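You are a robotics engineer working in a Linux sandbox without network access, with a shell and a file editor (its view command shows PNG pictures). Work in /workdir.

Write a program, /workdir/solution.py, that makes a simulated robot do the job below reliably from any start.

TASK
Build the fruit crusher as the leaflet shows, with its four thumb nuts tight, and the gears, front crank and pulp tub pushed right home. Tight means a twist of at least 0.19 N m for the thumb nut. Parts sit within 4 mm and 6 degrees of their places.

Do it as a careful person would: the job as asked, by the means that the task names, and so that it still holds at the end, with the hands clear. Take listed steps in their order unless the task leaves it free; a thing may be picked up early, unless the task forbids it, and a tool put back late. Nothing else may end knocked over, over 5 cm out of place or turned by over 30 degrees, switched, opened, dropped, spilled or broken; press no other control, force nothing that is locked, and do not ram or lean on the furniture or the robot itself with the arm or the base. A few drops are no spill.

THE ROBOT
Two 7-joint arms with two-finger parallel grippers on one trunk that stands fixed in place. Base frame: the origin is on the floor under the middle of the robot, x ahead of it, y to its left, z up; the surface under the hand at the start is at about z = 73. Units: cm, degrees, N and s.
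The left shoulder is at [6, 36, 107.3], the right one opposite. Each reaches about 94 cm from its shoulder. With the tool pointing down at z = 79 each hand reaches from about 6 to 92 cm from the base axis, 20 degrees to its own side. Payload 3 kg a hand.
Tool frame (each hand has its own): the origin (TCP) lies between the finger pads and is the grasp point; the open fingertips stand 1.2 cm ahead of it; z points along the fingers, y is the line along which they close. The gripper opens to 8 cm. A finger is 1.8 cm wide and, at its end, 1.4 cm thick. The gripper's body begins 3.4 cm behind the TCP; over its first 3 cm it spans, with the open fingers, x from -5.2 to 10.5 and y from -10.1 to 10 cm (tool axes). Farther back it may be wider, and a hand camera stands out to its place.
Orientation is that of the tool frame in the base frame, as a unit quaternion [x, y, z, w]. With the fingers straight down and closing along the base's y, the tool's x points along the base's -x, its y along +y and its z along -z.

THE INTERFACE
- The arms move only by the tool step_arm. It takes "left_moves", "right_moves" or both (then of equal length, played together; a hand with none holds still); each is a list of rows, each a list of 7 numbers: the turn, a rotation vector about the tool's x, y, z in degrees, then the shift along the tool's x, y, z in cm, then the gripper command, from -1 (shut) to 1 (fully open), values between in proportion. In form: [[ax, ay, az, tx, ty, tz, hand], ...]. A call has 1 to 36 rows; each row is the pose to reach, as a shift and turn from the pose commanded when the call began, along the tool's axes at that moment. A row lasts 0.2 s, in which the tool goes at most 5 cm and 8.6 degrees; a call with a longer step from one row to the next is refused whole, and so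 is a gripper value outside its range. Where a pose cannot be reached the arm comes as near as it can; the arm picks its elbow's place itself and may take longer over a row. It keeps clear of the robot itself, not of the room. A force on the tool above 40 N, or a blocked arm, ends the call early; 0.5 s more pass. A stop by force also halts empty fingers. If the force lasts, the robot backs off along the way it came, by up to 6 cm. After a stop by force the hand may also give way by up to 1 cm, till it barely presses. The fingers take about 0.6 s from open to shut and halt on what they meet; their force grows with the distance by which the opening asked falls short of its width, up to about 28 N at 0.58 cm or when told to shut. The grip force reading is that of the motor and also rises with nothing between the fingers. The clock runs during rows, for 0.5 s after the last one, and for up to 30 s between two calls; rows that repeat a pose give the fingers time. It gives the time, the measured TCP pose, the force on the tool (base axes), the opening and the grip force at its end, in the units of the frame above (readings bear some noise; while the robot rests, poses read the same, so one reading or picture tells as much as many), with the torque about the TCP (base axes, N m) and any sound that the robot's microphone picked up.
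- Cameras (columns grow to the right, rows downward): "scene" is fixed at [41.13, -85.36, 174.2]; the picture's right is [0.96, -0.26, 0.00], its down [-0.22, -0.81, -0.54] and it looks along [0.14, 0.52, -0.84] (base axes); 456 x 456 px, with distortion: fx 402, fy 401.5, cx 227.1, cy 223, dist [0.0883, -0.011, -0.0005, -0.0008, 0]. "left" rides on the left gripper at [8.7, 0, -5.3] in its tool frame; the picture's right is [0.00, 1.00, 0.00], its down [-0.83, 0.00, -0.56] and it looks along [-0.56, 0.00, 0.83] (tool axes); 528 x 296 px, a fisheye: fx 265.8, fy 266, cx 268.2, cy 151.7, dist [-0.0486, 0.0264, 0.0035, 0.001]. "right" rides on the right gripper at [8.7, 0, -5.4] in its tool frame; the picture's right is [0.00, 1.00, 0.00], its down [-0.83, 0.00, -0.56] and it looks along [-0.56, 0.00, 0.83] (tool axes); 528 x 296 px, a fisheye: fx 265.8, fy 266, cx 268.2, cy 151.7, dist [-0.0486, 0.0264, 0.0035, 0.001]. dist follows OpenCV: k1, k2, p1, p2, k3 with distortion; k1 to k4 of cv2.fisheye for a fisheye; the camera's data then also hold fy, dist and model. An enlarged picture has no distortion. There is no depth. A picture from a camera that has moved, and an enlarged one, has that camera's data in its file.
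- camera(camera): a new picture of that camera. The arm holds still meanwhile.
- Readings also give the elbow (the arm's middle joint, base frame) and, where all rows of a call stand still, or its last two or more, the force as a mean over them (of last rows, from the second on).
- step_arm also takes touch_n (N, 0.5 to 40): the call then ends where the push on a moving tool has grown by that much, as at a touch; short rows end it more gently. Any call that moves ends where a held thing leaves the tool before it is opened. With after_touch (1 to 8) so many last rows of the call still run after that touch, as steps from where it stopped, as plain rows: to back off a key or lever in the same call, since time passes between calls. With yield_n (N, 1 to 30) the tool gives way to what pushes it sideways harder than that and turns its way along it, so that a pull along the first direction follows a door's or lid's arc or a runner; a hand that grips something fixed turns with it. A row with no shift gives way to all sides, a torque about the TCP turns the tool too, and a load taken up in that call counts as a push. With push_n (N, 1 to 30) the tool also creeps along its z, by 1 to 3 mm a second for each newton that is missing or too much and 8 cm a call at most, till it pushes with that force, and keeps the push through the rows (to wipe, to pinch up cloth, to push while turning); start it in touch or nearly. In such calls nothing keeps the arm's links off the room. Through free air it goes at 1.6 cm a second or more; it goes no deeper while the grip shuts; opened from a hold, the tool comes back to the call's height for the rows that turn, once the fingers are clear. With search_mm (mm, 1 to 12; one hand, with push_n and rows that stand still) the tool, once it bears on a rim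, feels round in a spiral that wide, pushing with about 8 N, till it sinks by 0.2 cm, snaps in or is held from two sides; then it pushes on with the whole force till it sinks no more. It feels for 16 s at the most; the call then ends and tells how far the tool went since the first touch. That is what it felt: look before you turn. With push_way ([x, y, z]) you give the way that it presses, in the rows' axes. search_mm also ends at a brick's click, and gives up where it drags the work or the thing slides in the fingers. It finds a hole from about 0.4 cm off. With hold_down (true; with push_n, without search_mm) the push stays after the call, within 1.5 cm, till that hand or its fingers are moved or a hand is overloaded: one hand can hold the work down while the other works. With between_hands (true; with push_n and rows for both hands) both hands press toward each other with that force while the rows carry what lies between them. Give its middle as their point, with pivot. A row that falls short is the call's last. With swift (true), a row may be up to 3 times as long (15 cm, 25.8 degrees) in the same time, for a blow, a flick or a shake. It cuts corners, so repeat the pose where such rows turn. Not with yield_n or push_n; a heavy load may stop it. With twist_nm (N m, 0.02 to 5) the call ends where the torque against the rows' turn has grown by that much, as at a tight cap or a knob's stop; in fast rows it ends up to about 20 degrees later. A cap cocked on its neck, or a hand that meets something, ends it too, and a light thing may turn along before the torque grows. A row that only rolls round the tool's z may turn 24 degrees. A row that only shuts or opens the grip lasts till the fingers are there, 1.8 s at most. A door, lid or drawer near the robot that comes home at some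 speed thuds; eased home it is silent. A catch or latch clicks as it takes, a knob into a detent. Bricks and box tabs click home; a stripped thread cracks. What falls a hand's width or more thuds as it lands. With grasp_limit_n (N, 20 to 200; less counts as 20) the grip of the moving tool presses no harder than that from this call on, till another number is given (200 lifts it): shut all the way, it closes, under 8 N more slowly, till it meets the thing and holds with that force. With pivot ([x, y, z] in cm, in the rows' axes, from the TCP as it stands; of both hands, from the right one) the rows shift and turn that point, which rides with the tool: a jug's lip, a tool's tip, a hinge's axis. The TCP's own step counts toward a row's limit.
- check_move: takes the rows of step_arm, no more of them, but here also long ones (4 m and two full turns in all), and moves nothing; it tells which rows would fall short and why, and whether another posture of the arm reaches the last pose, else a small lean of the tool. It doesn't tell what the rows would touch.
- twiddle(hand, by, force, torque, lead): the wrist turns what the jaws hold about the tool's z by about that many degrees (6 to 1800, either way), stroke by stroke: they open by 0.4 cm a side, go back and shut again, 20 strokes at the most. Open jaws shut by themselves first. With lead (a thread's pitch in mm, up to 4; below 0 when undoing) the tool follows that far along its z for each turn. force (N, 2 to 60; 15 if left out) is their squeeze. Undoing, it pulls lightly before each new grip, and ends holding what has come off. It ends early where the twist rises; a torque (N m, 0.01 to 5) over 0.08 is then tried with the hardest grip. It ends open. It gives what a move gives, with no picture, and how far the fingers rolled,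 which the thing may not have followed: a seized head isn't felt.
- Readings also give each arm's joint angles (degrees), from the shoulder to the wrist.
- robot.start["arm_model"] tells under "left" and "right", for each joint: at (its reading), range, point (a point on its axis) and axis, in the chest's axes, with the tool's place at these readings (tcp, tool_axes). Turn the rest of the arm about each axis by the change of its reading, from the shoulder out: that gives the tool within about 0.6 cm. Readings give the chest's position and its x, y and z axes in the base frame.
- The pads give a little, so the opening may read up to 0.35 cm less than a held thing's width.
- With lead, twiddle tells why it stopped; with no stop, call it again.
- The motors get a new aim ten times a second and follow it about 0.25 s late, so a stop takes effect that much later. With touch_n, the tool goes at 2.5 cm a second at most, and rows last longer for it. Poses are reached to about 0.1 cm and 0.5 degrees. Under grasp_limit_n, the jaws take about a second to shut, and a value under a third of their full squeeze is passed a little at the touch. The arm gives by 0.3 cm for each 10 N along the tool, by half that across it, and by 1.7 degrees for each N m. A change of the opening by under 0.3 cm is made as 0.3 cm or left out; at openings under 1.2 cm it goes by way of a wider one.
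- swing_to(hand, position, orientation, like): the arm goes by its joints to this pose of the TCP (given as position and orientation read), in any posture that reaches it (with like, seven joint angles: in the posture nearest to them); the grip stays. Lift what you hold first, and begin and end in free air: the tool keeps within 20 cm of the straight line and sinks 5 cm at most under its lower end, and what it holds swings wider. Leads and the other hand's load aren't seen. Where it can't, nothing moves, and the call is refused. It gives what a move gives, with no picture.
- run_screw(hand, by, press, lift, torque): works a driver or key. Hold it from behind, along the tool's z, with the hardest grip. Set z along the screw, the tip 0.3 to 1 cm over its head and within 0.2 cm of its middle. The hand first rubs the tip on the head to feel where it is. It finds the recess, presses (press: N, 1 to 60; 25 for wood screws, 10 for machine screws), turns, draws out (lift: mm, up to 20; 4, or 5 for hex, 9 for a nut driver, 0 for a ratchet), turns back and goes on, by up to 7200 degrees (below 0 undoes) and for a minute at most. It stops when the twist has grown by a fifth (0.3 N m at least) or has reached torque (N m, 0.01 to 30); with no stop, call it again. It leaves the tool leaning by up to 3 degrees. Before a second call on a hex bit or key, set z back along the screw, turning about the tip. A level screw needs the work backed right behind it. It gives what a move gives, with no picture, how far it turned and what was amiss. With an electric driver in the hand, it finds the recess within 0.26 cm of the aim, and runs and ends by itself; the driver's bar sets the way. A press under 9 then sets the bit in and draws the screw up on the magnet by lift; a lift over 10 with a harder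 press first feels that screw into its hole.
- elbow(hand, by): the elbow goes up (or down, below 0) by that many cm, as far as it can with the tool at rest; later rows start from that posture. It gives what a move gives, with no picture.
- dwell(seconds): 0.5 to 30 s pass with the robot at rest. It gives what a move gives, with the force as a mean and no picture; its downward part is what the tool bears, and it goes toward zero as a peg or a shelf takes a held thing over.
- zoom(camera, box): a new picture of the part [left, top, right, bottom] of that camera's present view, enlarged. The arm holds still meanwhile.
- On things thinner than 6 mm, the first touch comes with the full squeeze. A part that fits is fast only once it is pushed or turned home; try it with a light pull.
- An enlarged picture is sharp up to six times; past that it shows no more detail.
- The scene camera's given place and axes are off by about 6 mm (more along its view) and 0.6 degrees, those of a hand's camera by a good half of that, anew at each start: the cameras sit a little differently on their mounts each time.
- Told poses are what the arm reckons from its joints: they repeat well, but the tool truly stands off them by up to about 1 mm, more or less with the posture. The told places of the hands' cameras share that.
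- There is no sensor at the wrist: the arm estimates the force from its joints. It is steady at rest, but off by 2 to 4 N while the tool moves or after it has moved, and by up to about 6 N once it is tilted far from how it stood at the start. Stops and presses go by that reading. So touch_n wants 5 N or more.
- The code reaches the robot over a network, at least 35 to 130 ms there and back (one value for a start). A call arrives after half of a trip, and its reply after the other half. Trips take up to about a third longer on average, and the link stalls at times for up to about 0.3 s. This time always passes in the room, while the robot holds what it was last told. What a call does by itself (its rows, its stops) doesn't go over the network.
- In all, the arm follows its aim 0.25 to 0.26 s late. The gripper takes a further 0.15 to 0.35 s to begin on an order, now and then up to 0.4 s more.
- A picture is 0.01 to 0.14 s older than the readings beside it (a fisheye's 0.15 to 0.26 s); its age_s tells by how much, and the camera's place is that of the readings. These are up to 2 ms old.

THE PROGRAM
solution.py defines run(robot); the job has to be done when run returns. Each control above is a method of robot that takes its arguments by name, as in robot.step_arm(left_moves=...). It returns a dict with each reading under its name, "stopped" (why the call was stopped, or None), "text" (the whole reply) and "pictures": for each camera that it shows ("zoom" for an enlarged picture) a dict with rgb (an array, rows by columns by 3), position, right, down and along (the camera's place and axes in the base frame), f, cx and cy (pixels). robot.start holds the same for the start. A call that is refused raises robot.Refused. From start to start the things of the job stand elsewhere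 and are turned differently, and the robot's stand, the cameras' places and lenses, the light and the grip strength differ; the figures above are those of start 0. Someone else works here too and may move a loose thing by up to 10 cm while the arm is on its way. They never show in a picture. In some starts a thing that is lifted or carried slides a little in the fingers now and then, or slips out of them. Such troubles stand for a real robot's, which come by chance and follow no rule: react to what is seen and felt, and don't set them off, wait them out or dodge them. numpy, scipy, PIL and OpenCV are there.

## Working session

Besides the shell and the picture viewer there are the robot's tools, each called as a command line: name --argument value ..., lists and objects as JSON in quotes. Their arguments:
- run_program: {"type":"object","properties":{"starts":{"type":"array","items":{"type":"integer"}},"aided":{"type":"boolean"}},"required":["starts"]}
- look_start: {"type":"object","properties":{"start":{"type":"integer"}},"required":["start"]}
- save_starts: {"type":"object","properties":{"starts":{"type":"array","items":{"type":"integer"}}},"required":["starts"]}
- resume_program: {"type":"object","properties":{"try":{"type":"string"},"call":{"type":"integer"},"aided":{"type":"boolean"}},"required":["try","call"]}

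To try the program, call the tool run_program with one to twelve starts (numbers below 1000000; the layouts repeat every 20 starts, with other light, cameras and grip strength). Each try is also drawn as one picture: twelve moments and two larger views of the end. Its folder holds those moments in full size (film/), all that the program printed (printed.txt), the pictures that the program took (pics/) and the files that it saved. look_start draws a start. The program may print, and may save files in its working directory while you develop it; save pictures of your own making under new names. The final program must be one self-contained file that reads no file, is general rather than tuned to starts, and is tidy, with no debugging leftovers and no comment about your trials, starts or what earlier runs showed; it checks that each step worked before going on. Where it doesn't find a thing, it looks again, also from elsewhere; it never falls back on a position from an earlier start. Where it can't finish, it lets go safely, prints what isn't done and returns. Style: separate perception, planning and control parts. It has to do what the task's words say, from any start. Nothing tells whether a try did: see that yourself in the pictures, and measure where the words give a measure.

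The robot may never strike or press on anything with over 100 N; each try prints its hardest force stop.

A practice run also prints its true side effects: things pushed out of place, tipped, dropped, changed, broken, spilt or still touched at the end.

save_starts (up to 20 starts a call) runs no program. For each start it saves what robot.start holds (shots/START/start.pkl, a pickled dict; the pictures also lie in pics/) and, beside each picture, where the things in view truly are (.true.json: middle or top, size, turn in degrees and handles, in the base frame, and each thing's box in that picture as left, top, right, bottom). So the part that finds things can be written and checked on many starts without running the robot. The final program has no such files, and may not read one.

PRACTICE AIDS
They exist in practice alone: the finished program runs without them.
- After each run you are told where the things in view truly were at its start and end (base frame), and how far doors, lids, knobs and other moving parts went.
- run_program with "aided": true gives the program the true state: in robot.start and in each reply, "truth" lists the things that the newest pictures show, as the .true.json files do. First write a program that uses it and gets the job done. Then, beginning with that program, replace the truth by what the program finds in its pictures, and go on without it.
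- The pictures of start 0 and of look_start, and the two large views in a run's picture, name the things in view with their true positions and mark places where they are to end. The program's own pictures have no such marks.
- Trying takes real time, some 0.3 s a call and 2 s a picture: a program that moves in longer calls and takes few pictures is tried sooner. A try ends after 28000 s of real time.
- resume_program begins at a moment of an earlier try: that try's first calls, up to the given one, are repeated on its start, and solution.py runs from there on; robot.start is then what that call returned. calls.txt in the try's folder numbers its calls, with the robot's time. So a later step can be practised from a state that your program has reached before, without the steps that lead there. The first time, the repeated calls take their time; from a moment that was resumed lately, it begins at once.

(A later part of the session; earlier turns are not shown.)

```bash
cd /workdir && cat src/32_fit.py; sed -n 177,200p src/20_models.py
```

```text
def thinned(index, most):
    return index[np.linspace(0, len(index) - 1, min(most, len(index))).astype(int)]


def align(sightings, slack, reaches=(6, 4, 3, 2)):
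    """The unknowns that lay model edges best on picture edges.

    A sighting is (view, shape, others, place): `place` maps the unknowns to the poses of the
    camera and the shape, and `others` may hide it. `slack` is each unknown's expected size.
    """
    slack = np.asarray(slack, float)
    unknowns = np.zeros(len(slack))
    for reach in reaches:
        matches = []
        for view, shape, others, place in sightings:
            view.pose, pose = place(unknowns * slack)
            index, pixels, normals, lengths = view.edges_of(shape, pose, others)
            if len(index):
                offsets, trust = view.nearest_steps(pixels, normals, reach)
                weights = trust * np.minimum(lengths, 12) / 15
                matches.append((view, place, shape.points[index], normals,
                                pixels + normals * offsets[:, None],
                                weights * min(1, 60 / (weights.sum() + 1e-9))))
        for _ in range(3):
            normal, right = np.eye(len(slack)), -unknowns
            for view, place, points, normals, targets, weights in matches:
                trials = [place(u * slack) for u in [unknowns, *(unknowns + 1e-3 * np.eye(len(slack)))]]
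                local = np.array([apply(inverse(camera) @ pose, points) for camera, pose in trials])
                pixels = local[..., :2] / local[..., 2:] * view.focal + view.centre
                misses = ((pixels - targets) * normals).sum(axis=2)
                noise = np.hypot(0.4, 0.015 * view.focal / local[0, :, 2])
                weight = weights / (1 + (misses[0] / (0.35 * reach)) ** 2) / noise ** 2
                slopes = (misses[1:] - misses[0]) / 1e-3
                normal = normal + (slopes * weight) @ slopes.T
                right = right - (slopes * weight) @ misses[0]
            unknowns = unknowns + np.linalg.solve(normal, right)
    for view, _, _, place in sightings:
        view.pose = place(unknowns * slack)[0]
    return unknowns * slack


def support(views, shape, pose, others=()):
    """The share of the shape's visible edges that the pictures bear out.

    Edges count in three groups by direction, so that one long line doesn't pass for a thing.
    """
    found, total = np.zeros(3), np.full(3, 1e-6)
    for view in views:
        index, pixels, normals, lengths = view.edges_of(shape, pose, others)
        if len(index):
            close = max(1.2, 0.035 * view.scale_at(shape, pose))
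            offsets, trust = view.nearest_steps(pixels, normals, close + 1)
            group = np.abs(shape.tangents[index]).argmax(axis=1)
            borne = (np.abs(offsets) < close) * np.minimum(1, trust / 0.45)
            found += np.bincount(group, lengths * borne, 3)
            total += np.bincount(group, lengths, 3)
    mean = np.exp(np.average(np.log(found / total + 0.03), weights=total ** 0.5)) - 0.03
    return mean * min(1, total.sum() / 40)


def fit(views, shape, pose, slack, others=(), pivot=None, reaches=(6, 4, 3, 2)):
    """Refines a pose that is already right to a few pixels. Returns it with its support.

    `slack` tells how far the pose may shift along, and turn about, the axes of `pivot`.
    """
    pivot = shift(*pose[:3, 3]) if pivot is None else pivot
    rest = inverse(pivot) @ pose

    def place(camera):
        return lambda twist: (camera, pivot @ from_twist(twist) @ rest)

    twist = align([(view, shape, others, place(view.pose)) for view in views], slack, reaches)
    found = pivot @ from_twist(twist) @ rest
    return found, support(views, shape, found, others)


def search(views, shape, pose, slack, others=(), pivot=None):
    """Finds a pose that may be off by two or three times `slack`. Returns it with its support."""
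    slack = np.asarray(slack, float)
    pivot = shift(*pose[:3, 3]) if pivot is None else pivot
    rest = inverse(pivot) @ pose
    results = [fit(views, shape, pose, slack, others, pivot)]
    seen = [(view, thinned(index, 160)) for view in views
            if len(index := view.edges_of(shape, pose, others)[0]) > 10]
    if not seen:
        return results[0]
    random = np.random.default_rng(0)
    spread = max(slack[:3].max(), 0.6 * shape.radius * np.radians(slack[3:].max()))
    leaders = np.zeros((1, 6))
    for scale, count in ((1, 1500), (0.35, 700), (0.12, 500), (0.04, 300)):
        twists = np.resize(leaders, (count, 6)) + random.normal(size=(count, 6)) * slack * scale
        twists[:len(leaders)] = leaders
        moves = np.tile(np.eye(4), (count, 1, 1))
        moves[:, :3, :3] = Rotation.from_rotvec(twists[:, 3:], degrees=True).as_matrix()
        moves[:, :3, 3] = twists[:, :3]
        rating = sum(view.rate(shape, index, pivot @ moves @ rest,
                               2 + 0.5 * spread * scale * view.scale_at(shape, pose))
                     for view, index in seen)
        leaders = distinct(twists[np.argsort(-rating)[:200]], slack * max(scale / 2, 0.15),
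                           count // 50)
    for moved in (pivot @ from_twist(twist) for twist in leaders[:2]):
        results.append(fit(views, shape, moved @ rest, slack, others, moved))
    return max(results, key=lambda result: result[1])


def distinct(rows, spacing, most):
    """The first rows that differ from all earlier ones by more than `spacing` in some column."""
    kept = rows[:1]
    for row in rows[1:]:
        if len(kept) < most and (np.abs(kept - row) > spacing).any(axis=1).all():
            kept = np.vstack([kept, row])
    return kept


def calibrate(frame_views, pad_views, frame):
    """A hand camera's offset from its given mount, and the frame's pose.

    The finger pads, seen at known openings, fix the camera's place; the frame, seen from
    several sides, fixes its direction.
    """
    view = pad_views[-1]
    pair = Shape([apply(inverse(view.tool) @ pose, PAD.corners) for _, pose in view.screens[:2]],
                 step=0.1)
    pads = [(view, pose) for view in pad_views for _, pose in view.screens[:2]]
    for view in pad_views:
        view.screens = []
    seen = search([view], pair, view.tool, [0.3] * 3 + [0.01] * 3)[0]
    first = np.r_[apply(inverse(seen), view.tool[:3, 3]), 0, 0, 0]
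    for view in frame_views:
        view.pose = view.corrected(first)
    frame = search(frame_views, SHAPES["frame"], frame, [0.4, 0.4, 0.3, 0.01, 0.01, 0.5])[0]

    def pad_place(view, pose):
        return lambda x: (view.corrected(first + x[:6]), pose)

    def frame_place(view, own):
        return lambda x: (view.corrected(first + x[:6] + x[own:own + 6]), nudged(frame, x[6:12]))

    sightings = [(view, PAD, (), pad_place(view, pose)) for view, pose in pads]
    sightings += [(view, SHAPES["frame"], (), frame_place(view, 12 + 6 * k))
                  for k, view in enumerate(frame_views)]
    slack = [0.2] * 3 + [0.4] * 3 + [0.5, 0.5, 0.5, 0.02, 0.02, 1]
    found = align(sightings, slack + ([0.05] * 3 + [0.06] * 3) * len(frame_views), (8, 6, 4, 3, 2))
    calibrate.found = found  #D
    return first + found[:6], nudged(frame, found[6:12])


COLOURS = {"frame": "green", "crank": "green", "block": "warm", "gear": "warm", "nut": "dark",
           "gear rack": "warm"}
SURE, CERTAIN = 0.45, 0.58  # The support needed where a thing is expected, and where it isn't.
ON_TABLE = np.array([0.3, 0.3, 0.05, 0.1, 0.1, 4])
SNUG, SLIPPED = [0.12, 0.1, 0.12, 0.5, 1.5, 0.5], [0.4, 0.1, 0.4, 1, 12, 1]


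class Finder:
    """Finds things of one kind that rest on a level surface in a given attitude."""

    def __init__(self, kind, attitude=np.eye(4)):
        self.kind, self.colour = kind, COLOURS.get(kind, "pale")
        self.shape = SHAPES[kind]
        if kind in RACK_LOADS:
            loads = [apply(pose, solid) for load, pose in RACK_LOADS[kind]
                     for solid in SHAPES[load].solids]
            self.shape = Shape(self.shape.solids + loads, step=0.5)
        self.rest = shift(z=-apply(attitude, self.shape.corners)[:, 2].min()) @ attitude
        above = apply(inverse(self.rest), [0, 0, 50])
        self.index = thinned(self.shape.outline(above), 140)
        middles = np.array([solid.mean(axis=0) for solid in self.shape.solids])
        spots = np.vstack([(solid + middle) / 2 for solid, middle in zip(self.shape.solids, middles)])
        self.spots = apply(self.rest, spots[thinned(np.arange(len(spots)), 30)])
        lines = self.shape.lines[~self.shape.hides(above, self.shape.lines.mean(axis=1))]
        lines = apply(self.rest, lines)
        lines = lines[np.abs(lines[:, 0, 2] - lines[:, 1, 2]) < 0.05]
        lines = lines[np.argsort(-np.linalg.norm(lines[:, 0] - lines[:, 1], axis=1)
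                                 - 0.01 * lines[:, 0, 2], kind="stable")]
        self.lines = distinct(lines.reshape(-1, 6), 0.25, 10).reshape(-1, 2, 3)
        self.round = kind == "nut" and abs(attitude[2, 2]) > 0.99

    def _along_segments(self, view, level):
        """Rows of (x, y, yaw) that lay a long edge of the model on a straight edge of the picture."""
        guesses = []
        for line in self.lines:
            ends = view.on_level(view.segments, level + line[0, 2])[..., :2]
            share = np.linalg.norm(ends[:, 1] - ends[:, 0], axis=1) / np.linalg.norm(line[1] - line[0])
            ends = ends[(share > 0.22) & (share < 1.15)] @ [1, 1j]
            own = line[:, :2] @ [1, 1j]
            for pair, end in itertools.product((ends, ends[:, ::-1]), (0, 1)):
                yaw = np.angle((pair[:, 1] - pair[:, 0]) / (own[1] - own[0]))
                origin = pair[:, end] - own[end] * np.exp(1j * yaw)
                guesses.append(np.c_[origin.real, origin.imag, np.degrees(yaw)])
        return np.vstack(guesses)

    def _on_colour(self, view, level, others, scale):
        """Rows of (x, y, yaw) on patches of the thing's colour that nothing known accounts for."""
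        stride = max(2, int(0.14 * self.shape.radius * scale))
        patches = cv2.morphologyEx(view.colours[self.colour].astype(np.uint8), cv2.MORPH_CLOSE,
                                   np.ones((int(1.2 * scale) | 1,) * 2, np.uint8))
        pixels = np.argwhere(patches[::stride, ::stride])[:, ::-1] * stride
        places = view.on_level(pixels, level + self.rest[2, 3])
        places = places[unclaimed(view, places, others)]
        yaws = [0] if self.round else np.arange(0, 360, 12)
        return np.c_[np.repeat(places[:, :2], len(yaws), axis=0), np.tile(yaws, len(places))]

    def _poses(self, guesses, level):
        poses = np.tile(np.eye(4), (len(guesses), 1, 1))
        poses[:, :3, :3] = Rotation.from_euler("z", guesses[:, 2:], degrees=True).as_matrix()
        poses[:, :2, 3], poses[:, 2, 3] = guesses[:, :2], level
        return poses

    def find(self, view, level, others, most):
        """(pose, support) of the best matches in a picture."""
        scale = view.focal / (view.eye[2] - level)
        if self.shape.radius > 4:
            guesses = self._along_segments(view, level)
        else:
            guesses = self._on_colour(view, level, others, scale)
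        guesses = guesses[thinned(np.arange(len(guesses)), 30000)]
        if not len(guesses):
            return []
        poses = self._poses(guesses, level)
        spots = self.spots @ poses[:, :3, :3].transpose(0, 2, 1) + poses[:, None, :3, 3]
        share = view.coloured(self.colour, view.project(spots)).mean(axis=1)
        likely = share > (0.1 if self.kind == "frame" else 0.3)
        likely[likely] = unclaimed(view, spots[likely].mean(axis=1), others)
        guesses, poses = guesses[likely], poses[likely] @ self.rest
        if not len(guesses):
            return []
        rating = view.rate(self.shape, self.index, poses, 2 + 0.3 * scale)
        order = np.argsort(-rating)[:400]
        best = distinct(np.c_[guesses[order, :2], order], [1.2, 1.2, np.inf], most)[:, 2].astype(int)
        return [search([view], self.shape, poses[k], ON_TABLE, others) for k in best if rating[k] > 0.3]


def unclaimed(view, points, others):
    """Whether each point is in plain sight, with no known thing round it or right behind it."""
    return view.in_sight(points + unit(points - view.eye), others, 0.2)
RACK_LOADS = {
    "roller rack": [("roller", shift(side * 4.22, 0, 3.65) @ turn(Y, side * 7.5))
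                    for side in SIGNS],
    "gear rack": [("gear", shift(0, side * 2.7, 4.07) @ turn(Y, -15)) for side in SIGNS]}
COUNTS = {"leaflet": 1, "roller rack": 1, "gear rack": 1, "hopper": 1, "tub": 1, "bar": 2,
          "crank": 1, "block": 4, "nut": 4, "roller": 2, "gear": 2}
# The attitudes in which a thing may come to lie after a fall.
RESTS = dict.fromkeys(COUNTS, [np.eye(4)]) | {
    "block": [np.eye(4), turn(X, 90), turn(Y, 90), turn(X, 180)],
    "roller": [turn(Y, roll) for roll in (0, 30, 60)],
    "nut": [turn(X, tilt) for tilt in (0, 76, 180)],
    "gear": [turn(X, tilt) @ turn(Y, 15) for tilt in (0, 30, 60, 90)],
    "crank": [np.eye(4), turn(Y, 180)],
    "hopper": [np.eye(4), turn(X, 65.7), turn(Y, 77.7), turn(X, 180)],
    "tub": [turn(X, tilt) for tilt in (0, 90, 180, 270)] + [turn(Y, 90)]}
POINTING_DOWN = turn(Y, 180)


def hand_bodies(tool, opening):
    """The hand as (shape, pose) pairs."""
    return [(FINGER, tool @ shift(y=opening / 2)),
            (FINGER, tool @ turn(Z, 180) @ shift(y=opening / 2)), (PALM, tool), (WRIST, tool)]
```

```bash
cd /workdir; ls; ls runs | tail -20; wc -l src/*
```

```text
__pycache__
dev
pics
runs
shots
solution.py
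src
start0
view
057_start289
057_start292
058_start293
058_start294
058_start295
058_start296
058_start297
058_start298
058_start299
058_start300
059_start298
060_start298
061_start301
061_start302
061_start303
061_start304
061_start308
061_start309
061_start311
061_start312
   192 src/10_geometry.py
   198 src/20_models.py
   164 src/30_view.py
   238 src/32_fit.py
   158 src/34_scene.py
   208 src/40_kin.py
   520 src/42_plan.py
   153 src/50_control.py
   407 src/55_handle.py
   328 src/60_job.py
  2566 total
```

```bash
cd /workdir; cat src/34_scene.py
```

```text
def on_table(view, shape, pose, level, others):
    """Whether the table's colour shows round a body."""
    corners = apply(pose, shape.corners) * [1, 1, 0]
    outward = ring(0.8, level, 24)
    points = corners[np.argmax(outward @ corners.T, axis=1)] + outward
    pixels = view.project(points[view.in_sight(points, [(shape, pose), *others], 0.1)])
    return view.coloured("table", pixels).sum() > 0.3 * view.shows(pixels).sum()


def overlap(first, second):
    """Whether two bodies share a good part of the smaller one's ground."""
    small, large = sorted((ConvexHull(apply(pose, shape.corners)[:, :2])
                           for shape, pose in (first, second)), key=lambda hull: hull.volume)
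    rim = small.points[small.vertices]
    return (outside_by(large, (rim + rim.mean(axis=0)) / 2) < 0).mean() > 0.25


class Thing:
    def __init__(self, kind, pose):
        self.kind, self.shape, self.pose = kind, SHAPES[kind], pose
        self.fitted = kind == "frame"
        self.bore_known = False

    @property
    def middle(self):
        return apply(self.pose, self.shape.middle)


class Scene:
    """What the robot believes to stand where."""

    def __init__(self):
        self.level = TABLE_Z
        self.things = []
        self.footprints = np.zeros((0, 2))

    @property
    def frame(self):
        return self.things[0].pose

    @property
    def ground(self):
        """The part of the table that is known to be there, since things have stood round it."""
        return ConvexHull(self.footprints)

    def add(self, kind, pose):
        self.things.append(Thing(kind, pose))
        self.footprints = np.vstack([self.footprints, apply(pose, SHAPES[kind].corners)[:, :2]])
        for load, place in RACK_LOADS.get(kind, ()):
            self.add(load, pose @ place)

    def move_frame(self, pose):
        """Takes a fresh measure of the frame; all that is fitted goes with it."""
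        change = pose @ inverse(self.frame)
        for thing in self.things:
            if thing.fitted:
                thing.pose = from_twist(to_twist(change @ thing.pose))

    def loose(self, *kinds):
        return [thing for thing in self.things if thing.kind in kinds and not thing.fitted]

    def fitted_at(self, kind, place):
        """The fitted part of a kind that lies nearest a place on the frame, if any is near."""
        for thing in self.things:
            near = gap(thing.pose, self.frame @ place)[0] < 3.5 or COUNTS.get(kind) == 1
            if thing.kind == kind and thing.fitted and near:
                return thing
        return None

    def bodies(self, *without):
        return [(thing.shape, thing.pose) for thing in self.things if thing not in without]

    def sightings(self, views, finder, most):
        """(pose, support) of things that the views bear out and nothing known accounts for."""
        known, shape = self.bodies(), finder.shape

        def best_apart(results, least, count):
            kept = []
            for pose, rating in sorted(results, key=lambda result: -result[1]):
                rivals = known + [(shape, other) for other, _ in kept]
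                if rating > least and not any(overlap((shape, pose), rival) for rival in rivals):
                    kept.append((pose, rating))
            return kept[:count]

        def in_all_views(pose):
            lengths = np.array([view.edges_of(shape, pose, known)[3].sum() for view in views])
            fits = [(fit([view], shape, pose, ON_TABLE / 2, known, reaches=(4, 2)), length ** 2)
                    for view, length in zip(views, lengths) if length >= 0.4 * lengths.max()]
            mean = np.average([[*twist_between(pose, found), rating] for (found, rating), _ in fits],
                              axis=0, weights=[weight for _, weight in fits])
            whole = max(view.shows(view.project(apply(pose, shape.corners))).mean() for view in views)
            return nudged(pose, mean[:6]), mean[6] * (whole if shape.radius < 20 else 1)

        glimpses = [result for view in views
                    for result in finder.find(view, self.level, known, most + 2)
                    if on_table(view, shape, result[0], self.level, known)]
        checked = [in_all_views(nudged(pose, [0, 0, 0, 0, 0, yaw]))
                   for pose, _ in best_apart(glimpses, 0.35, most + 4) for yaw in (0, 180)]
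        note('sightings', finder.kind, [(p[:2, 3].round(1).tolist(), round(float(r), 2)) for p, r in checked])  #D
        return best_apart(checked, 0.4, most)

    def missing(self):
        """How many things of each kind are yet to be found."""
        return collections.Counter(COUNTS) - collections.Counter(thing.kind for thing in self.things)

    def take_stock(self, views):
        """Adds the missing things that the views show standing upright on the table."""
        for kind in COUNTS:
            if wanted := self.missing()[kind]:
                for pose, _ in self.sightings(views, Finder(kind), wanted):
                    self.add(kind, pose)

    def has_room(self, kind, pose):
        """Whether a thing could be there, sunk neither in the table nor in a known thing."""
        points, middle = apply(pose, SHAPES[kind].points), apply(pose, SHAPES[kind].middle)
        depths = [shape.distance(apply(inverse(at), points)).min() for shape, at in self.bodies()]
        apart = all((np.abs(thing.middle - middle) > [1.1, 1.1, 3]).any()
                    for thing in self.things if thing.kind == kind)
        return apart and min(points[:, 2].min() - self.level + 0.3, *depths) > -0.5

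    def likenesses(self, view, kind):
        """(pose, support) at which a view from above may show a missing thing, the best first.

        It may lie any way up, on the table, on something low or back in its rack.
        """
        known, shape = self.bodies(), SHAPES[kind]
        heights = (0, BOARD_TOP, 2 * BOARD_TOP) if shape.radius < 4 else (0, BOARD_TOP)
        found = [result for attitude in RESTS[kind] for finder in [Finder(kind, attitude)]
                 for height in heights for result in finder.find(view, self.level + height, known, 3)]
        slots = [rack.pose @ place for rack in self.things
                 for load, place in RACK_LOADS.get(rack.kind, ()) if load == kind]
        found += [search([view], shape, slot, [0.1, 0.5, 0.1, 1, 12, 1], known, slot) for slot in slots]
        found = [(pose, rating) for pose, rating in found
                 if rating > 0.25 and view.exposure(shape, pose, known) > 0.3
                 and (outside_by(self.ground, pose[:3, 3]) < 0
                      or on_table(view, shape, pose, self.level, known))]
        note('likenesses', kind, [(p[:3, 3].round(1).tolist(), round(float(r), 2)) for p, r in sorted(found, key=lambda r: -r[1])[:4]])  #D
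        return sorted(found, key=lambda result: -result[1])

    def make_out(self, views, kind):
        """Adds a missing thing if close views, the first of them from above, agree on it."""
        known, shape = self.bodies(), SHAPES[kind]
        slack = [0.25, 0.25, 0.5] + [min(6, 20 / shape.radius)] * 3
        results = []
        for pose, _ in self.likenesses(views[0], kind)[:8]:
            pivot = shift(*apply(pose, shape.middle))
            for yaw in range(0, 360, 90 if kind == "block" else 180):
                turned = pivot @ turn(Z, yaw) @ inverse(pivot) @ pose
                results.append(search(views, shape, turned, slack, known, pivot))
        note('make out', kind, [(p[:3, 3].round(1).tolist(), p[2, :3].round(2).tolist(), round(float(r), 2), bool(self.has_room(kind, p))) for p, r in sorted(results, key=lambda r: -r[1])[:4]])  #D
        for pose, rating in sorted(results, key=lambda result: -result[1]):
            if (rating > CERTAIN and self.has_room(kind, pose)
                    and max(view.exposure(shape, pose, known) for view in views) > 0.4):
                [show(view, [(shape, pose)], known, 'made out') for view in views]  #D
                self.add(kind, pose)
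                return
```

```bash
cd /workdir; cat src/55_handle.py
```

```text
class Handler:
    """Looks at, picks up, carries and lines up things, with one arm at a time."""

    def __init__(self, robot):
        self.robot = robot
        self.left, self.right = Arm(robot, "left"), Arm(robot, "right")
        self.arm = self.left
        self.scene = Scene()
        self.planner = Planner(self.scene, [self.right, self.left])
        self.frames = {}
        self.headroom = 27
        self.load = self.grip = self.grasp = self.origin = None
        self.last_seen = []

    # ---- Moving ----

    def obstacles(self):
        return Obstacles(self.scene.level + self.headroom, self.scene.bodies(self.load))

    def movers(self, tool):
        held = [(self.load.shape, tool @ self.grasp)] if self.load else []
        return hand_bodies(tool, self.arm.opening) + held

    def travel(self, goal):
        """Goes over all things to a pose. A load is carried low, and lowered by feel."""
        arm = self.arm
        path = route(arm, goal, self.movers, self.obstacles(), low=bool(self.load))
        if self.load:
            arm.follow(path[:-1], 0.6, 3)
            arm.close_in(goal, 14)
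        else:
            arm.follow(path)
        if abs(arm.joints[2]) > 30:
            arm.raise_elbow()

    def park(self):
        side = 1 if self.arm is self.left else -1
        spot = self.arm.kinematics.shoulder + [14, side * 40, 4]
        if self.arm in self.frames:
            spot[1] = max(spot[1], self.frames[self.arm][1, 3] - TABLE_END)
        self.travel(hold(spot, side * 60))

    def unwind(self):
        """Turns a flipped shoulder back. The hand swings wide, so that is done high over the table."""
        if self.arm.flipped:
            self.travel(hold(self.arm.kinematics.shoulder + [41, 0, 8], 0))
            self.arm.unwind()

    def use(self, arm):
        if arm is not self.arm:
            self.unwind()
            self.park()
            self.arm = arm
            if arm in self.frames:
                self.scene.move_frame(self.frames[arm])
        self.unwind()

    def use_near(self, point):
        """Changes arms if the point is too far for the one in use."""
        def distance(arm):
            return np.linalg.norm((point - arm.kinematics.shoulder)[:2])

        self.use(self.arm if distance(self.arm) < 72 else min(self.frames, key=distance))

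    # ---- Looking ----

    def look(self, target, distance, radius, yaw=None, lean=30):
        """A view of a ball about the target, or None if the arm can't get there."""
        yaw = self.arm.kinematics.bearing(target) if yaw is None else yaw
        for pose in viewpoints(self.arm, self.obstacles(), target, distance, yaw, lean):
            self.travel(pose)
            return self.arm.picture(target, radius)
        return None

    def find_frame(self):
        self.use(self.right)
        for spot in ((58, -15), (58, 15), (58, -45)):
            wide = self.look([*spot, TABLE_Z], 50, 50, yaw=0, lean=20)
            for patch in wide.patches("green")[:2] if wide else ():
                view = self.look(wide.on_level(patch, TABLE_Z + 8), 40, 21, yaw=0)
                found = self.scene.sightings([view], Finder("frame"), 1) if view else []
                for pose, _ in found:
                    self.scene.add("frame", pose @ turn(Z, 180 * (pose[0, 0] < 0)))
                    return
        raise Setback("the frame is nowhere to be seen")

    def calibrate_camera(self):
        arm = self.arm
        target = apply(self.scene.frame, [0, 0, 10])
        bearing = arm.kinematics.bearing(target)
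        side = 1 if arm is self.right else -1
        views = [self.look(target, 32, 15, bearing + side * swing, 10) for swing in (-70, 40, 150)]
        pads = []
        for opening in (6.5, 2.0):
            arm.set_jaws(opening)
            pads.append(arm.picture(apply(arm.tool, PAD_MIDDLE * Z), opening / 2 + 2.4))
        arm.set_jaws(8)
        arm.correction, self.frames[arm] = calibrate([v for v in views if v], pads, self.scene.frame)
        note('calibrated', arm.side, arm.correction, to_twist(self.frames[arm]))  #D
        self.scene.move_frame(self.frames[arm])
        self.scene.level = np.mean([frame[2, 3] for frame in self.frames.values()])

    def overhead(self, target, swing=0):
        """A wide view from above, or None."""
        self.arm.jaws = 8
        yaw = self.arm.kinematics.bearing(target) + swing
        return self.look([*target[:2], self.scene.level], 47, 26, yaw)

    def sweep(self, swing=0):
        """Views of the arm's own half of the table."""
        for spot in STATIONS[self.arm.side]:
            yield self.overhead(apply(self.scene.frame, [*spot, 0]), swing)

    def views_of(self, target, radius):
        """A view from where the hand is and then, as more are wanted, from other sides."""
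        yield self.arm.picture(target, radius)
        for swing in (50, -50):
            yaw = self.arm.kinematics.bearing(target) + swing
            if view := self.look(target, max(24, 2.5 * radius), radius, yaw, 20):
                yield view

    def survey(self):
        if not self.scene.things:
            self.find_frame()
        views = []
        for arm in (self.right, self.left):
            self.use(arm)
            self.calibrate_camera()
            views += filter(None, self.sweep())
        self.scene.take_stock(views)
        self.seek()
        self.headroom = 6.5

    def lose(self, thing):
        self.scene.things.remove(thing)
        self.last_seen.append(thing.middle)

    def search_views(self):
        """Views of the places where things were lost, then of the whole table."""
        while self.last_seen:
            place = self.last_seen.pop()
            self.use_near(place)
            for swing in (0, 70, -70):
                yield self.overhead(place, swing)
        for swing in (0, 70):
            for arm in sorted(self.frames, key=lambda arm: arm is not self.arm):
                self.use(arm)
                yield from self.sweep(swing)

    def examine(self, kind, place):
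        """Looks closely, from above and from two sides, at what may be a missing thing."""
        self.use_near(place)
        radius = SHAPES[kind].radius + 3.5
        bearing = self.arm.kinematics.bearing(place)
        views = [self.look(place, max(26, 2.2 * radius), radius, bearing + swing, lean)
                 for swing, lean in ((0, 34), (60, 5), (-60, 5))]
        if any(views):
            self.scene.make_out(list(filter(None, views)), kind)

    def seek(self):
        """Looks for the things that the scene lacks, and checks on those that they may have knocked."""
        scene, views = self.scene, filter(None, self.search_views())
        checked, leads, examined = [], [], collections.defaultdict(list)

        def follow_up(least):
            for rating, kind, place in sorted(leads, key=lambda lead: -lead[0]):
                if (rating > least and kind in scene.missing() and len(examined[kind]) < 16
                        and all(np.linalg.norm((place - other)[:2]) > 3 for other in examined[kind])):
                    examined[kind].append(place)
                    self.examine(kind, place)

        while scene.missing() and (view := next(views, None)):
            for thing in scene.loose(*PINCHES):
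                in_full_view = view.exposure(thing.shape, thing.pose, scene.bodies(thing)) > 0.8
                if in_full_view and thing not in checked:
                    checked.append(thing)
                    self.locate(thing, view)
            leads += [(rating, kind, apply(pose, SHAPES[kind].middle)) for kind in scene.missing()
                      for pose, rating in scene.likenesses(view, kind) if scene.has_room(kind, pose)]
            follow_up(0.5)
        follow_up(0)
        if missing := scene.missing():
            raise Missing(f"no {' and no '.join(missing)} can be found")

    def locate(self, thing, view=None):
        """Measures a loose thing from close by. Tells whether it is still there."""
        view = view or self.arm.picture(thing.middle, thing.shape.radius + 1.5)
        swivel = min(4, np.degrees(0.2 / thing.shape.radius))
        slack = [0.25, 0.25, 0.06, 0.2, 3 if thing.kind in ("roller", "gear") else 0.2, swivel]
        pivot = shift(*thing.middle) @ turn(Z, heading(thing.pose[:3, 1]) - 90)
        pose, rating = search([view], thing.shape, thing.pose, slack, self.scene.bodies(thing), pivot)
        note('locate', thing.kind, twist_between(thing.pose, pose), rating)  #D
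        show(view, [(thing.shape, pose)], self.scene.bodies(thing), f'locate {rating:.2f}')  #D
        thing.pose = pose
        if rating < SURE:
            self.lose(thing)
        return rating >= SURE

    def measure_frame(self, view, *without):
        """Takes the frame's pose from a view, so that the arm's own errors drop out."""
        scene = self.scene
        scene.move_frame(self.frames[self.arm])
        pivot = shift(*self.arm.tool[:3, 3])
        pose, rating = search([view], SHAPES["frame"], scene.frame, [0.07] * 3 + [0.1] * 3,
                              scene.bodies(scene.things[0], *without), pivot)
        note('frame', twist_between(pivot, pose @ inverse(scene.frame) @ pivot), rating)  #D
        if rating > 0.35:
            scene.move_frame(pose)

    def measure_load(self, view):
        """Takes from a view how the load sits between the pads. A crank's hub can roll there."""
        tool, load = self.arm.tool, self.load
        pivot = tool @ shift(z=PAD_MIDDLE)
        give = np.array([1, 1, 1, 8, 1, 0.2] if load.kind == "crank" else 1)
        pose, rating = max((search([view], load.shape, tool @ self.grasp, give * slack,
                                   self.scene.bodies(load), pivot) for slack in (SNUG, SLIPPED)),
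                           key=lambda result: result[1])
        note('load', load.kind, to_twist(inverse(tool) @ pose @ self.grip.pose), rating)  #D
        show(view, [(load.shape, pose)], [], f'load {rating:.2f}')  #D
        if rating < SURE:
            raise Setback(f"the {load.kind} doesn't sit in the hand as it should")
        load.pose, self.grasp = pose, inverse(tool) @ pose

    def inspect(self, thing, slack, is_right=lambda place: True):
        """Measures a thing on the frame, and tells whether its place there is right.

        If it seems not to be, it is looked at from other sides too.
        """
        seen = False
        for widening, view in enumerate(self.views_of(thing.middle, thing.shape.radius + 3), 1):
            self.measure_frame(view)
            others = self.scene.bodies(thing)
            pose, rating = search([view], thing.shape, thing.pose, np.multiply(slack, widening),
                                  others, thing.pose)
            note('inspect', thing.kind, to_twist(inverse(self.scene.frame) @ pose), rating)  #D
            show(view, [(thing.shape, pose), others[0]], others[1:], f'inspect {rating:.2f}')  #D
            if rating > SURE:
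                thing.pose, seen = pose, True
                if is_right(inverse(self.scene.frame) @ pose):
                    return True
        if not seen:
            self.lose(thing)
            raise Setback(f"the {thing.kind} is not on the frame")
        return False

    # ---- Handling ----

    def pick(self, move):
        thing, grip = move.thing, move.grip
        self.use(move.arm)
        arm = self.arm
        arm.jaws = grip.width + SPARE_OPENING
        self.travel(thing.pose @ move.symmetry @ grip.pose @ shift(z=-HOVER))
        if not self.locate(thing):
            raise Setback(f"the {thing.kind} is not where it was")
        tool = thing.pose @ move.symmetry @ grip.pose
        arm.follow([tool @ shift(z=-4)], 0.5)
        arm.close_in(tool)
        arm.set_jaws(0)
        if not -0.5 < arm.opening - grip.width < 0.3:
            arm.set_jaws(max(arm.opening, grip.width) + 0.8)
            self.withdraw()
            self.locate(thing)
            raise Setback(f"the jaws missed the {thing.kind}")
        if thing.kind in SMALL_PARTS:  # A hard squeeze would flick these away, should they slip.
            arm.set_jaws(arm.opening - 0.22)
        self.load, self.grip, self.grasp = thing, grip, inverse(grip.pose)
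        self.origin = arm.tool @ self.grasp
        arm.follow([pose @ grip.pose for pose in way_out(thing.kind, grip, self.origin)], 0.25)
        between = (apply(arm.tool @ self.grasp, thing.shape.middle) + arm.tool[:3, 3]) / 2
        self.measure_load(arm.picture(between, thing.shape.radius + 1))

    def let_go(self, spare=0.8):
        """Opens the jaws and draws the hand back. Returns what it held."""
        thing, self.load = self.load, None
        thing.pose = self.arm.tool @ self.grasp
        self.arm.set_jaws(self.grip.width + spare)
        self.withdraw()
        return thing

    def withdraw(self):
        """Draws the empty hand back along its fingers, as far as there is room."""
        arm = self.arm
        obstacles = Obstacles(self.scene.level, self.scene.bodies())
        poses = [arm.tool @ shift(z=-back) for back in (HOVER, 6, 4.5, 3)]
        roomy = [pose for pose, room in zip(poses, leeway(arm, obstacles, poses))
                 if room > 0 and obstacles.clearance(self.movers(pose)[2:], 0.3) >= 0.3]
        arm.follow(roomy[:1] or poses[-1:], 0.3)

    def set_down(self, goal):
        """Lowers the load onto the table through these poses. If turned over, it is sought anew."""
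        tools = [pose @ inverse(self.grasp) for pose in goal]
        self.travel(tools[0])
        self.arm.creep(tools[1:], 2.0)
        if (self.arm.tool - tools[-1])[2, 3] > 0.6:
            self.arm.missed.append(tools[-1])
            raise Setback(f"there is no room to set the {self.load.kind} down")
        thing = self.let_go()
        thing.pose, thing.bore_known = goal[-1], False
        turned_over = goal[-1][2, :3] @ self.origin[2, :3] < 0.9
        (self.lose if turned_over else self.locate)(thing)

    def carrying_to(self, place):
        """The tool pose that has the load at a place given in the frame's axes."""
        return self.scene.frame @ place @ inverse(self.grasp)

    def line_up(self, place, focus, radius):
        """Brings the load to a place on the frame by looking at both in one view."""
        if gap(self.arm.tool, self.carrying_to(place))[0] > 1:
            self.scene.move_frame(self.frames[self.arm])
            self.travel(self.carrying_to(shift(z=1.5) @ place))
        for tolerance in (0.25, 0.25, 0.35, 0.5, 0.5):
            view = self.arm.picture(apply(self.scene.frame, focus), radius)
            self.measure_load(view)
            self.measure_frame(view)
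            show(view, [(self.load.shape, self.load.pose), self.scene.bodies()[0]], self.scene.bodies(self.load)[1:], 'line up')  #D
            goal = self.carrying_to(place)
            distance, angle = gap(self.arm.tool, goal)
            note('line up', twist_between(self.arm.tool, goal))  #D
            if max(distance, angle / 6) < tolerance:
                return
            self.arm.creep([goal], 2.0)
        raise Setback(f"the {self.load.kind} can't be lined up")

    def slide(self, *places, speed=0.8, touch=9):
        """Eases the load through places on the frame. Returns how far off the last one it ends."""
        self.arm.creep([self.carrying_to(place) for place in places], speed, touch)
        note('slide', to_twist(inverse(self.scene.frame @ places[-1]) @ self.arm.tool @ self.grasp), self.arm.stopped)  #D
        return (inverse(self.scene.frame) @ self.arm.tool @ self.grasp - places[-1])[:3, 3]

    def ease_in(self, entry, way, run_up, depth, focus, radius, force=9):
        """Slides the load `depth` past the place where it begins to engage, feeling round a snag."""
        def along(distance, aside=np.zeros(3)):
            return shift(*distance * way + aside) @ entry

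        across = np.eye(3)[way == 0]
        for reach in (0, 0.12, 0.22):
            self.line_up(along(-run_up), focus, radius)
            for aside in ring(reach, 0, 6 if reach else 1, 150 * reach)[:, :2] @ across:
                self.slide(along(-0.3, aside), speed=1.2)
                if self.slide(along(0.55, aside), speed=0.5) @ way > -0.25:
                    rest = self.slide(along(depth, aside / 2), speed=11 / force, touch=force)
                    if rest @ way > -0.2 - force / 60:
                        return
                self.slide(along(-0.3, aside), speed=1.5, touch=25)
            self.slide(along(-run_up), speed=1.5, touch=25)
        raise Setback(f"the {self.load.kind} won't go in")

    def begin(self, stroke):
        """Brings the empty hand down to the start of a stroke. Returns the stroke's other poses."""
        if stroke is None:
            raise Setback("the hand can't get at the part")
        self.use(stroke.arm)
        self.arm.jaws = stroke.opening
        above, *poses = (self.scene.frame @ pose for pose in stroke.path)
        self.travel(above)
        self.arm.close_in(poses[0])
        return poses

    def pinch(self, stroke):
        """Shuts the jaws on a thing at the start of a stroke, and opens them at its end."""
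        onward = self.begin(stroke)[1:]
        self.arm.set_jaws(0)
        if onward:
            self.arm.creep(onward, 2.0, 14)
        self.arm.set_jaws(stroke.opening)
        self.withdraw()

    def shove(self, stroke, force=0):
        """Pushes along a stroke; with a force, on past its end until that force is met.

        Returns how far short of the end it stopped, and whether a force stopped it.
        """
        start, end = self.begin(stroke)
        arm, way = self.arm, unit((end - start)[:3, 3])
        if force:
            arm.creep([shift(*-0.3 * way) @ end], 1.5, 8)
            met = not arm.creep([shift(*1.8 * way) @ end], 0.45, force)
        else:
            met = not arm.creep([end], 1.5, 15)
        short = (end - arm.tool)[:3, 3] @ way
        note('shoved', short, arm.force, met)  #D
        arm.play([shift(*-back * way) @ arm.tool for back in (0.4, 0.8)])
        self.withdraw()
        return short, met

    def recover(self):
        """Gets the hand empty and clear after a setback."""
        arm, load = self.arm, self.load
        arm.read(self.robot.dwell(seconds=1))
        if load:
            arm.set_jaws(0)
        if load and arm.opening < max(0.05, self.grip.width - 0.9):
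            load.pose, self.load = arm.tool @ self.grasp, None
            self.lose(load)
        if self.obstacles().clearance(self.movers(arm.tool)) < 2:
            arm.creep([shift(z=4) @ arm.tool], 2.5, 25)
        if self.load:
            grip = self.grip._replace(pose=inverse(self.grasp))
            try:
                self.set_down(self.planner.put_away(load, arm, grip, self.origin))
            except Setback:
                if not (self.load and arm.stopped):
                    raise
                self.lose(self.let_go())
```

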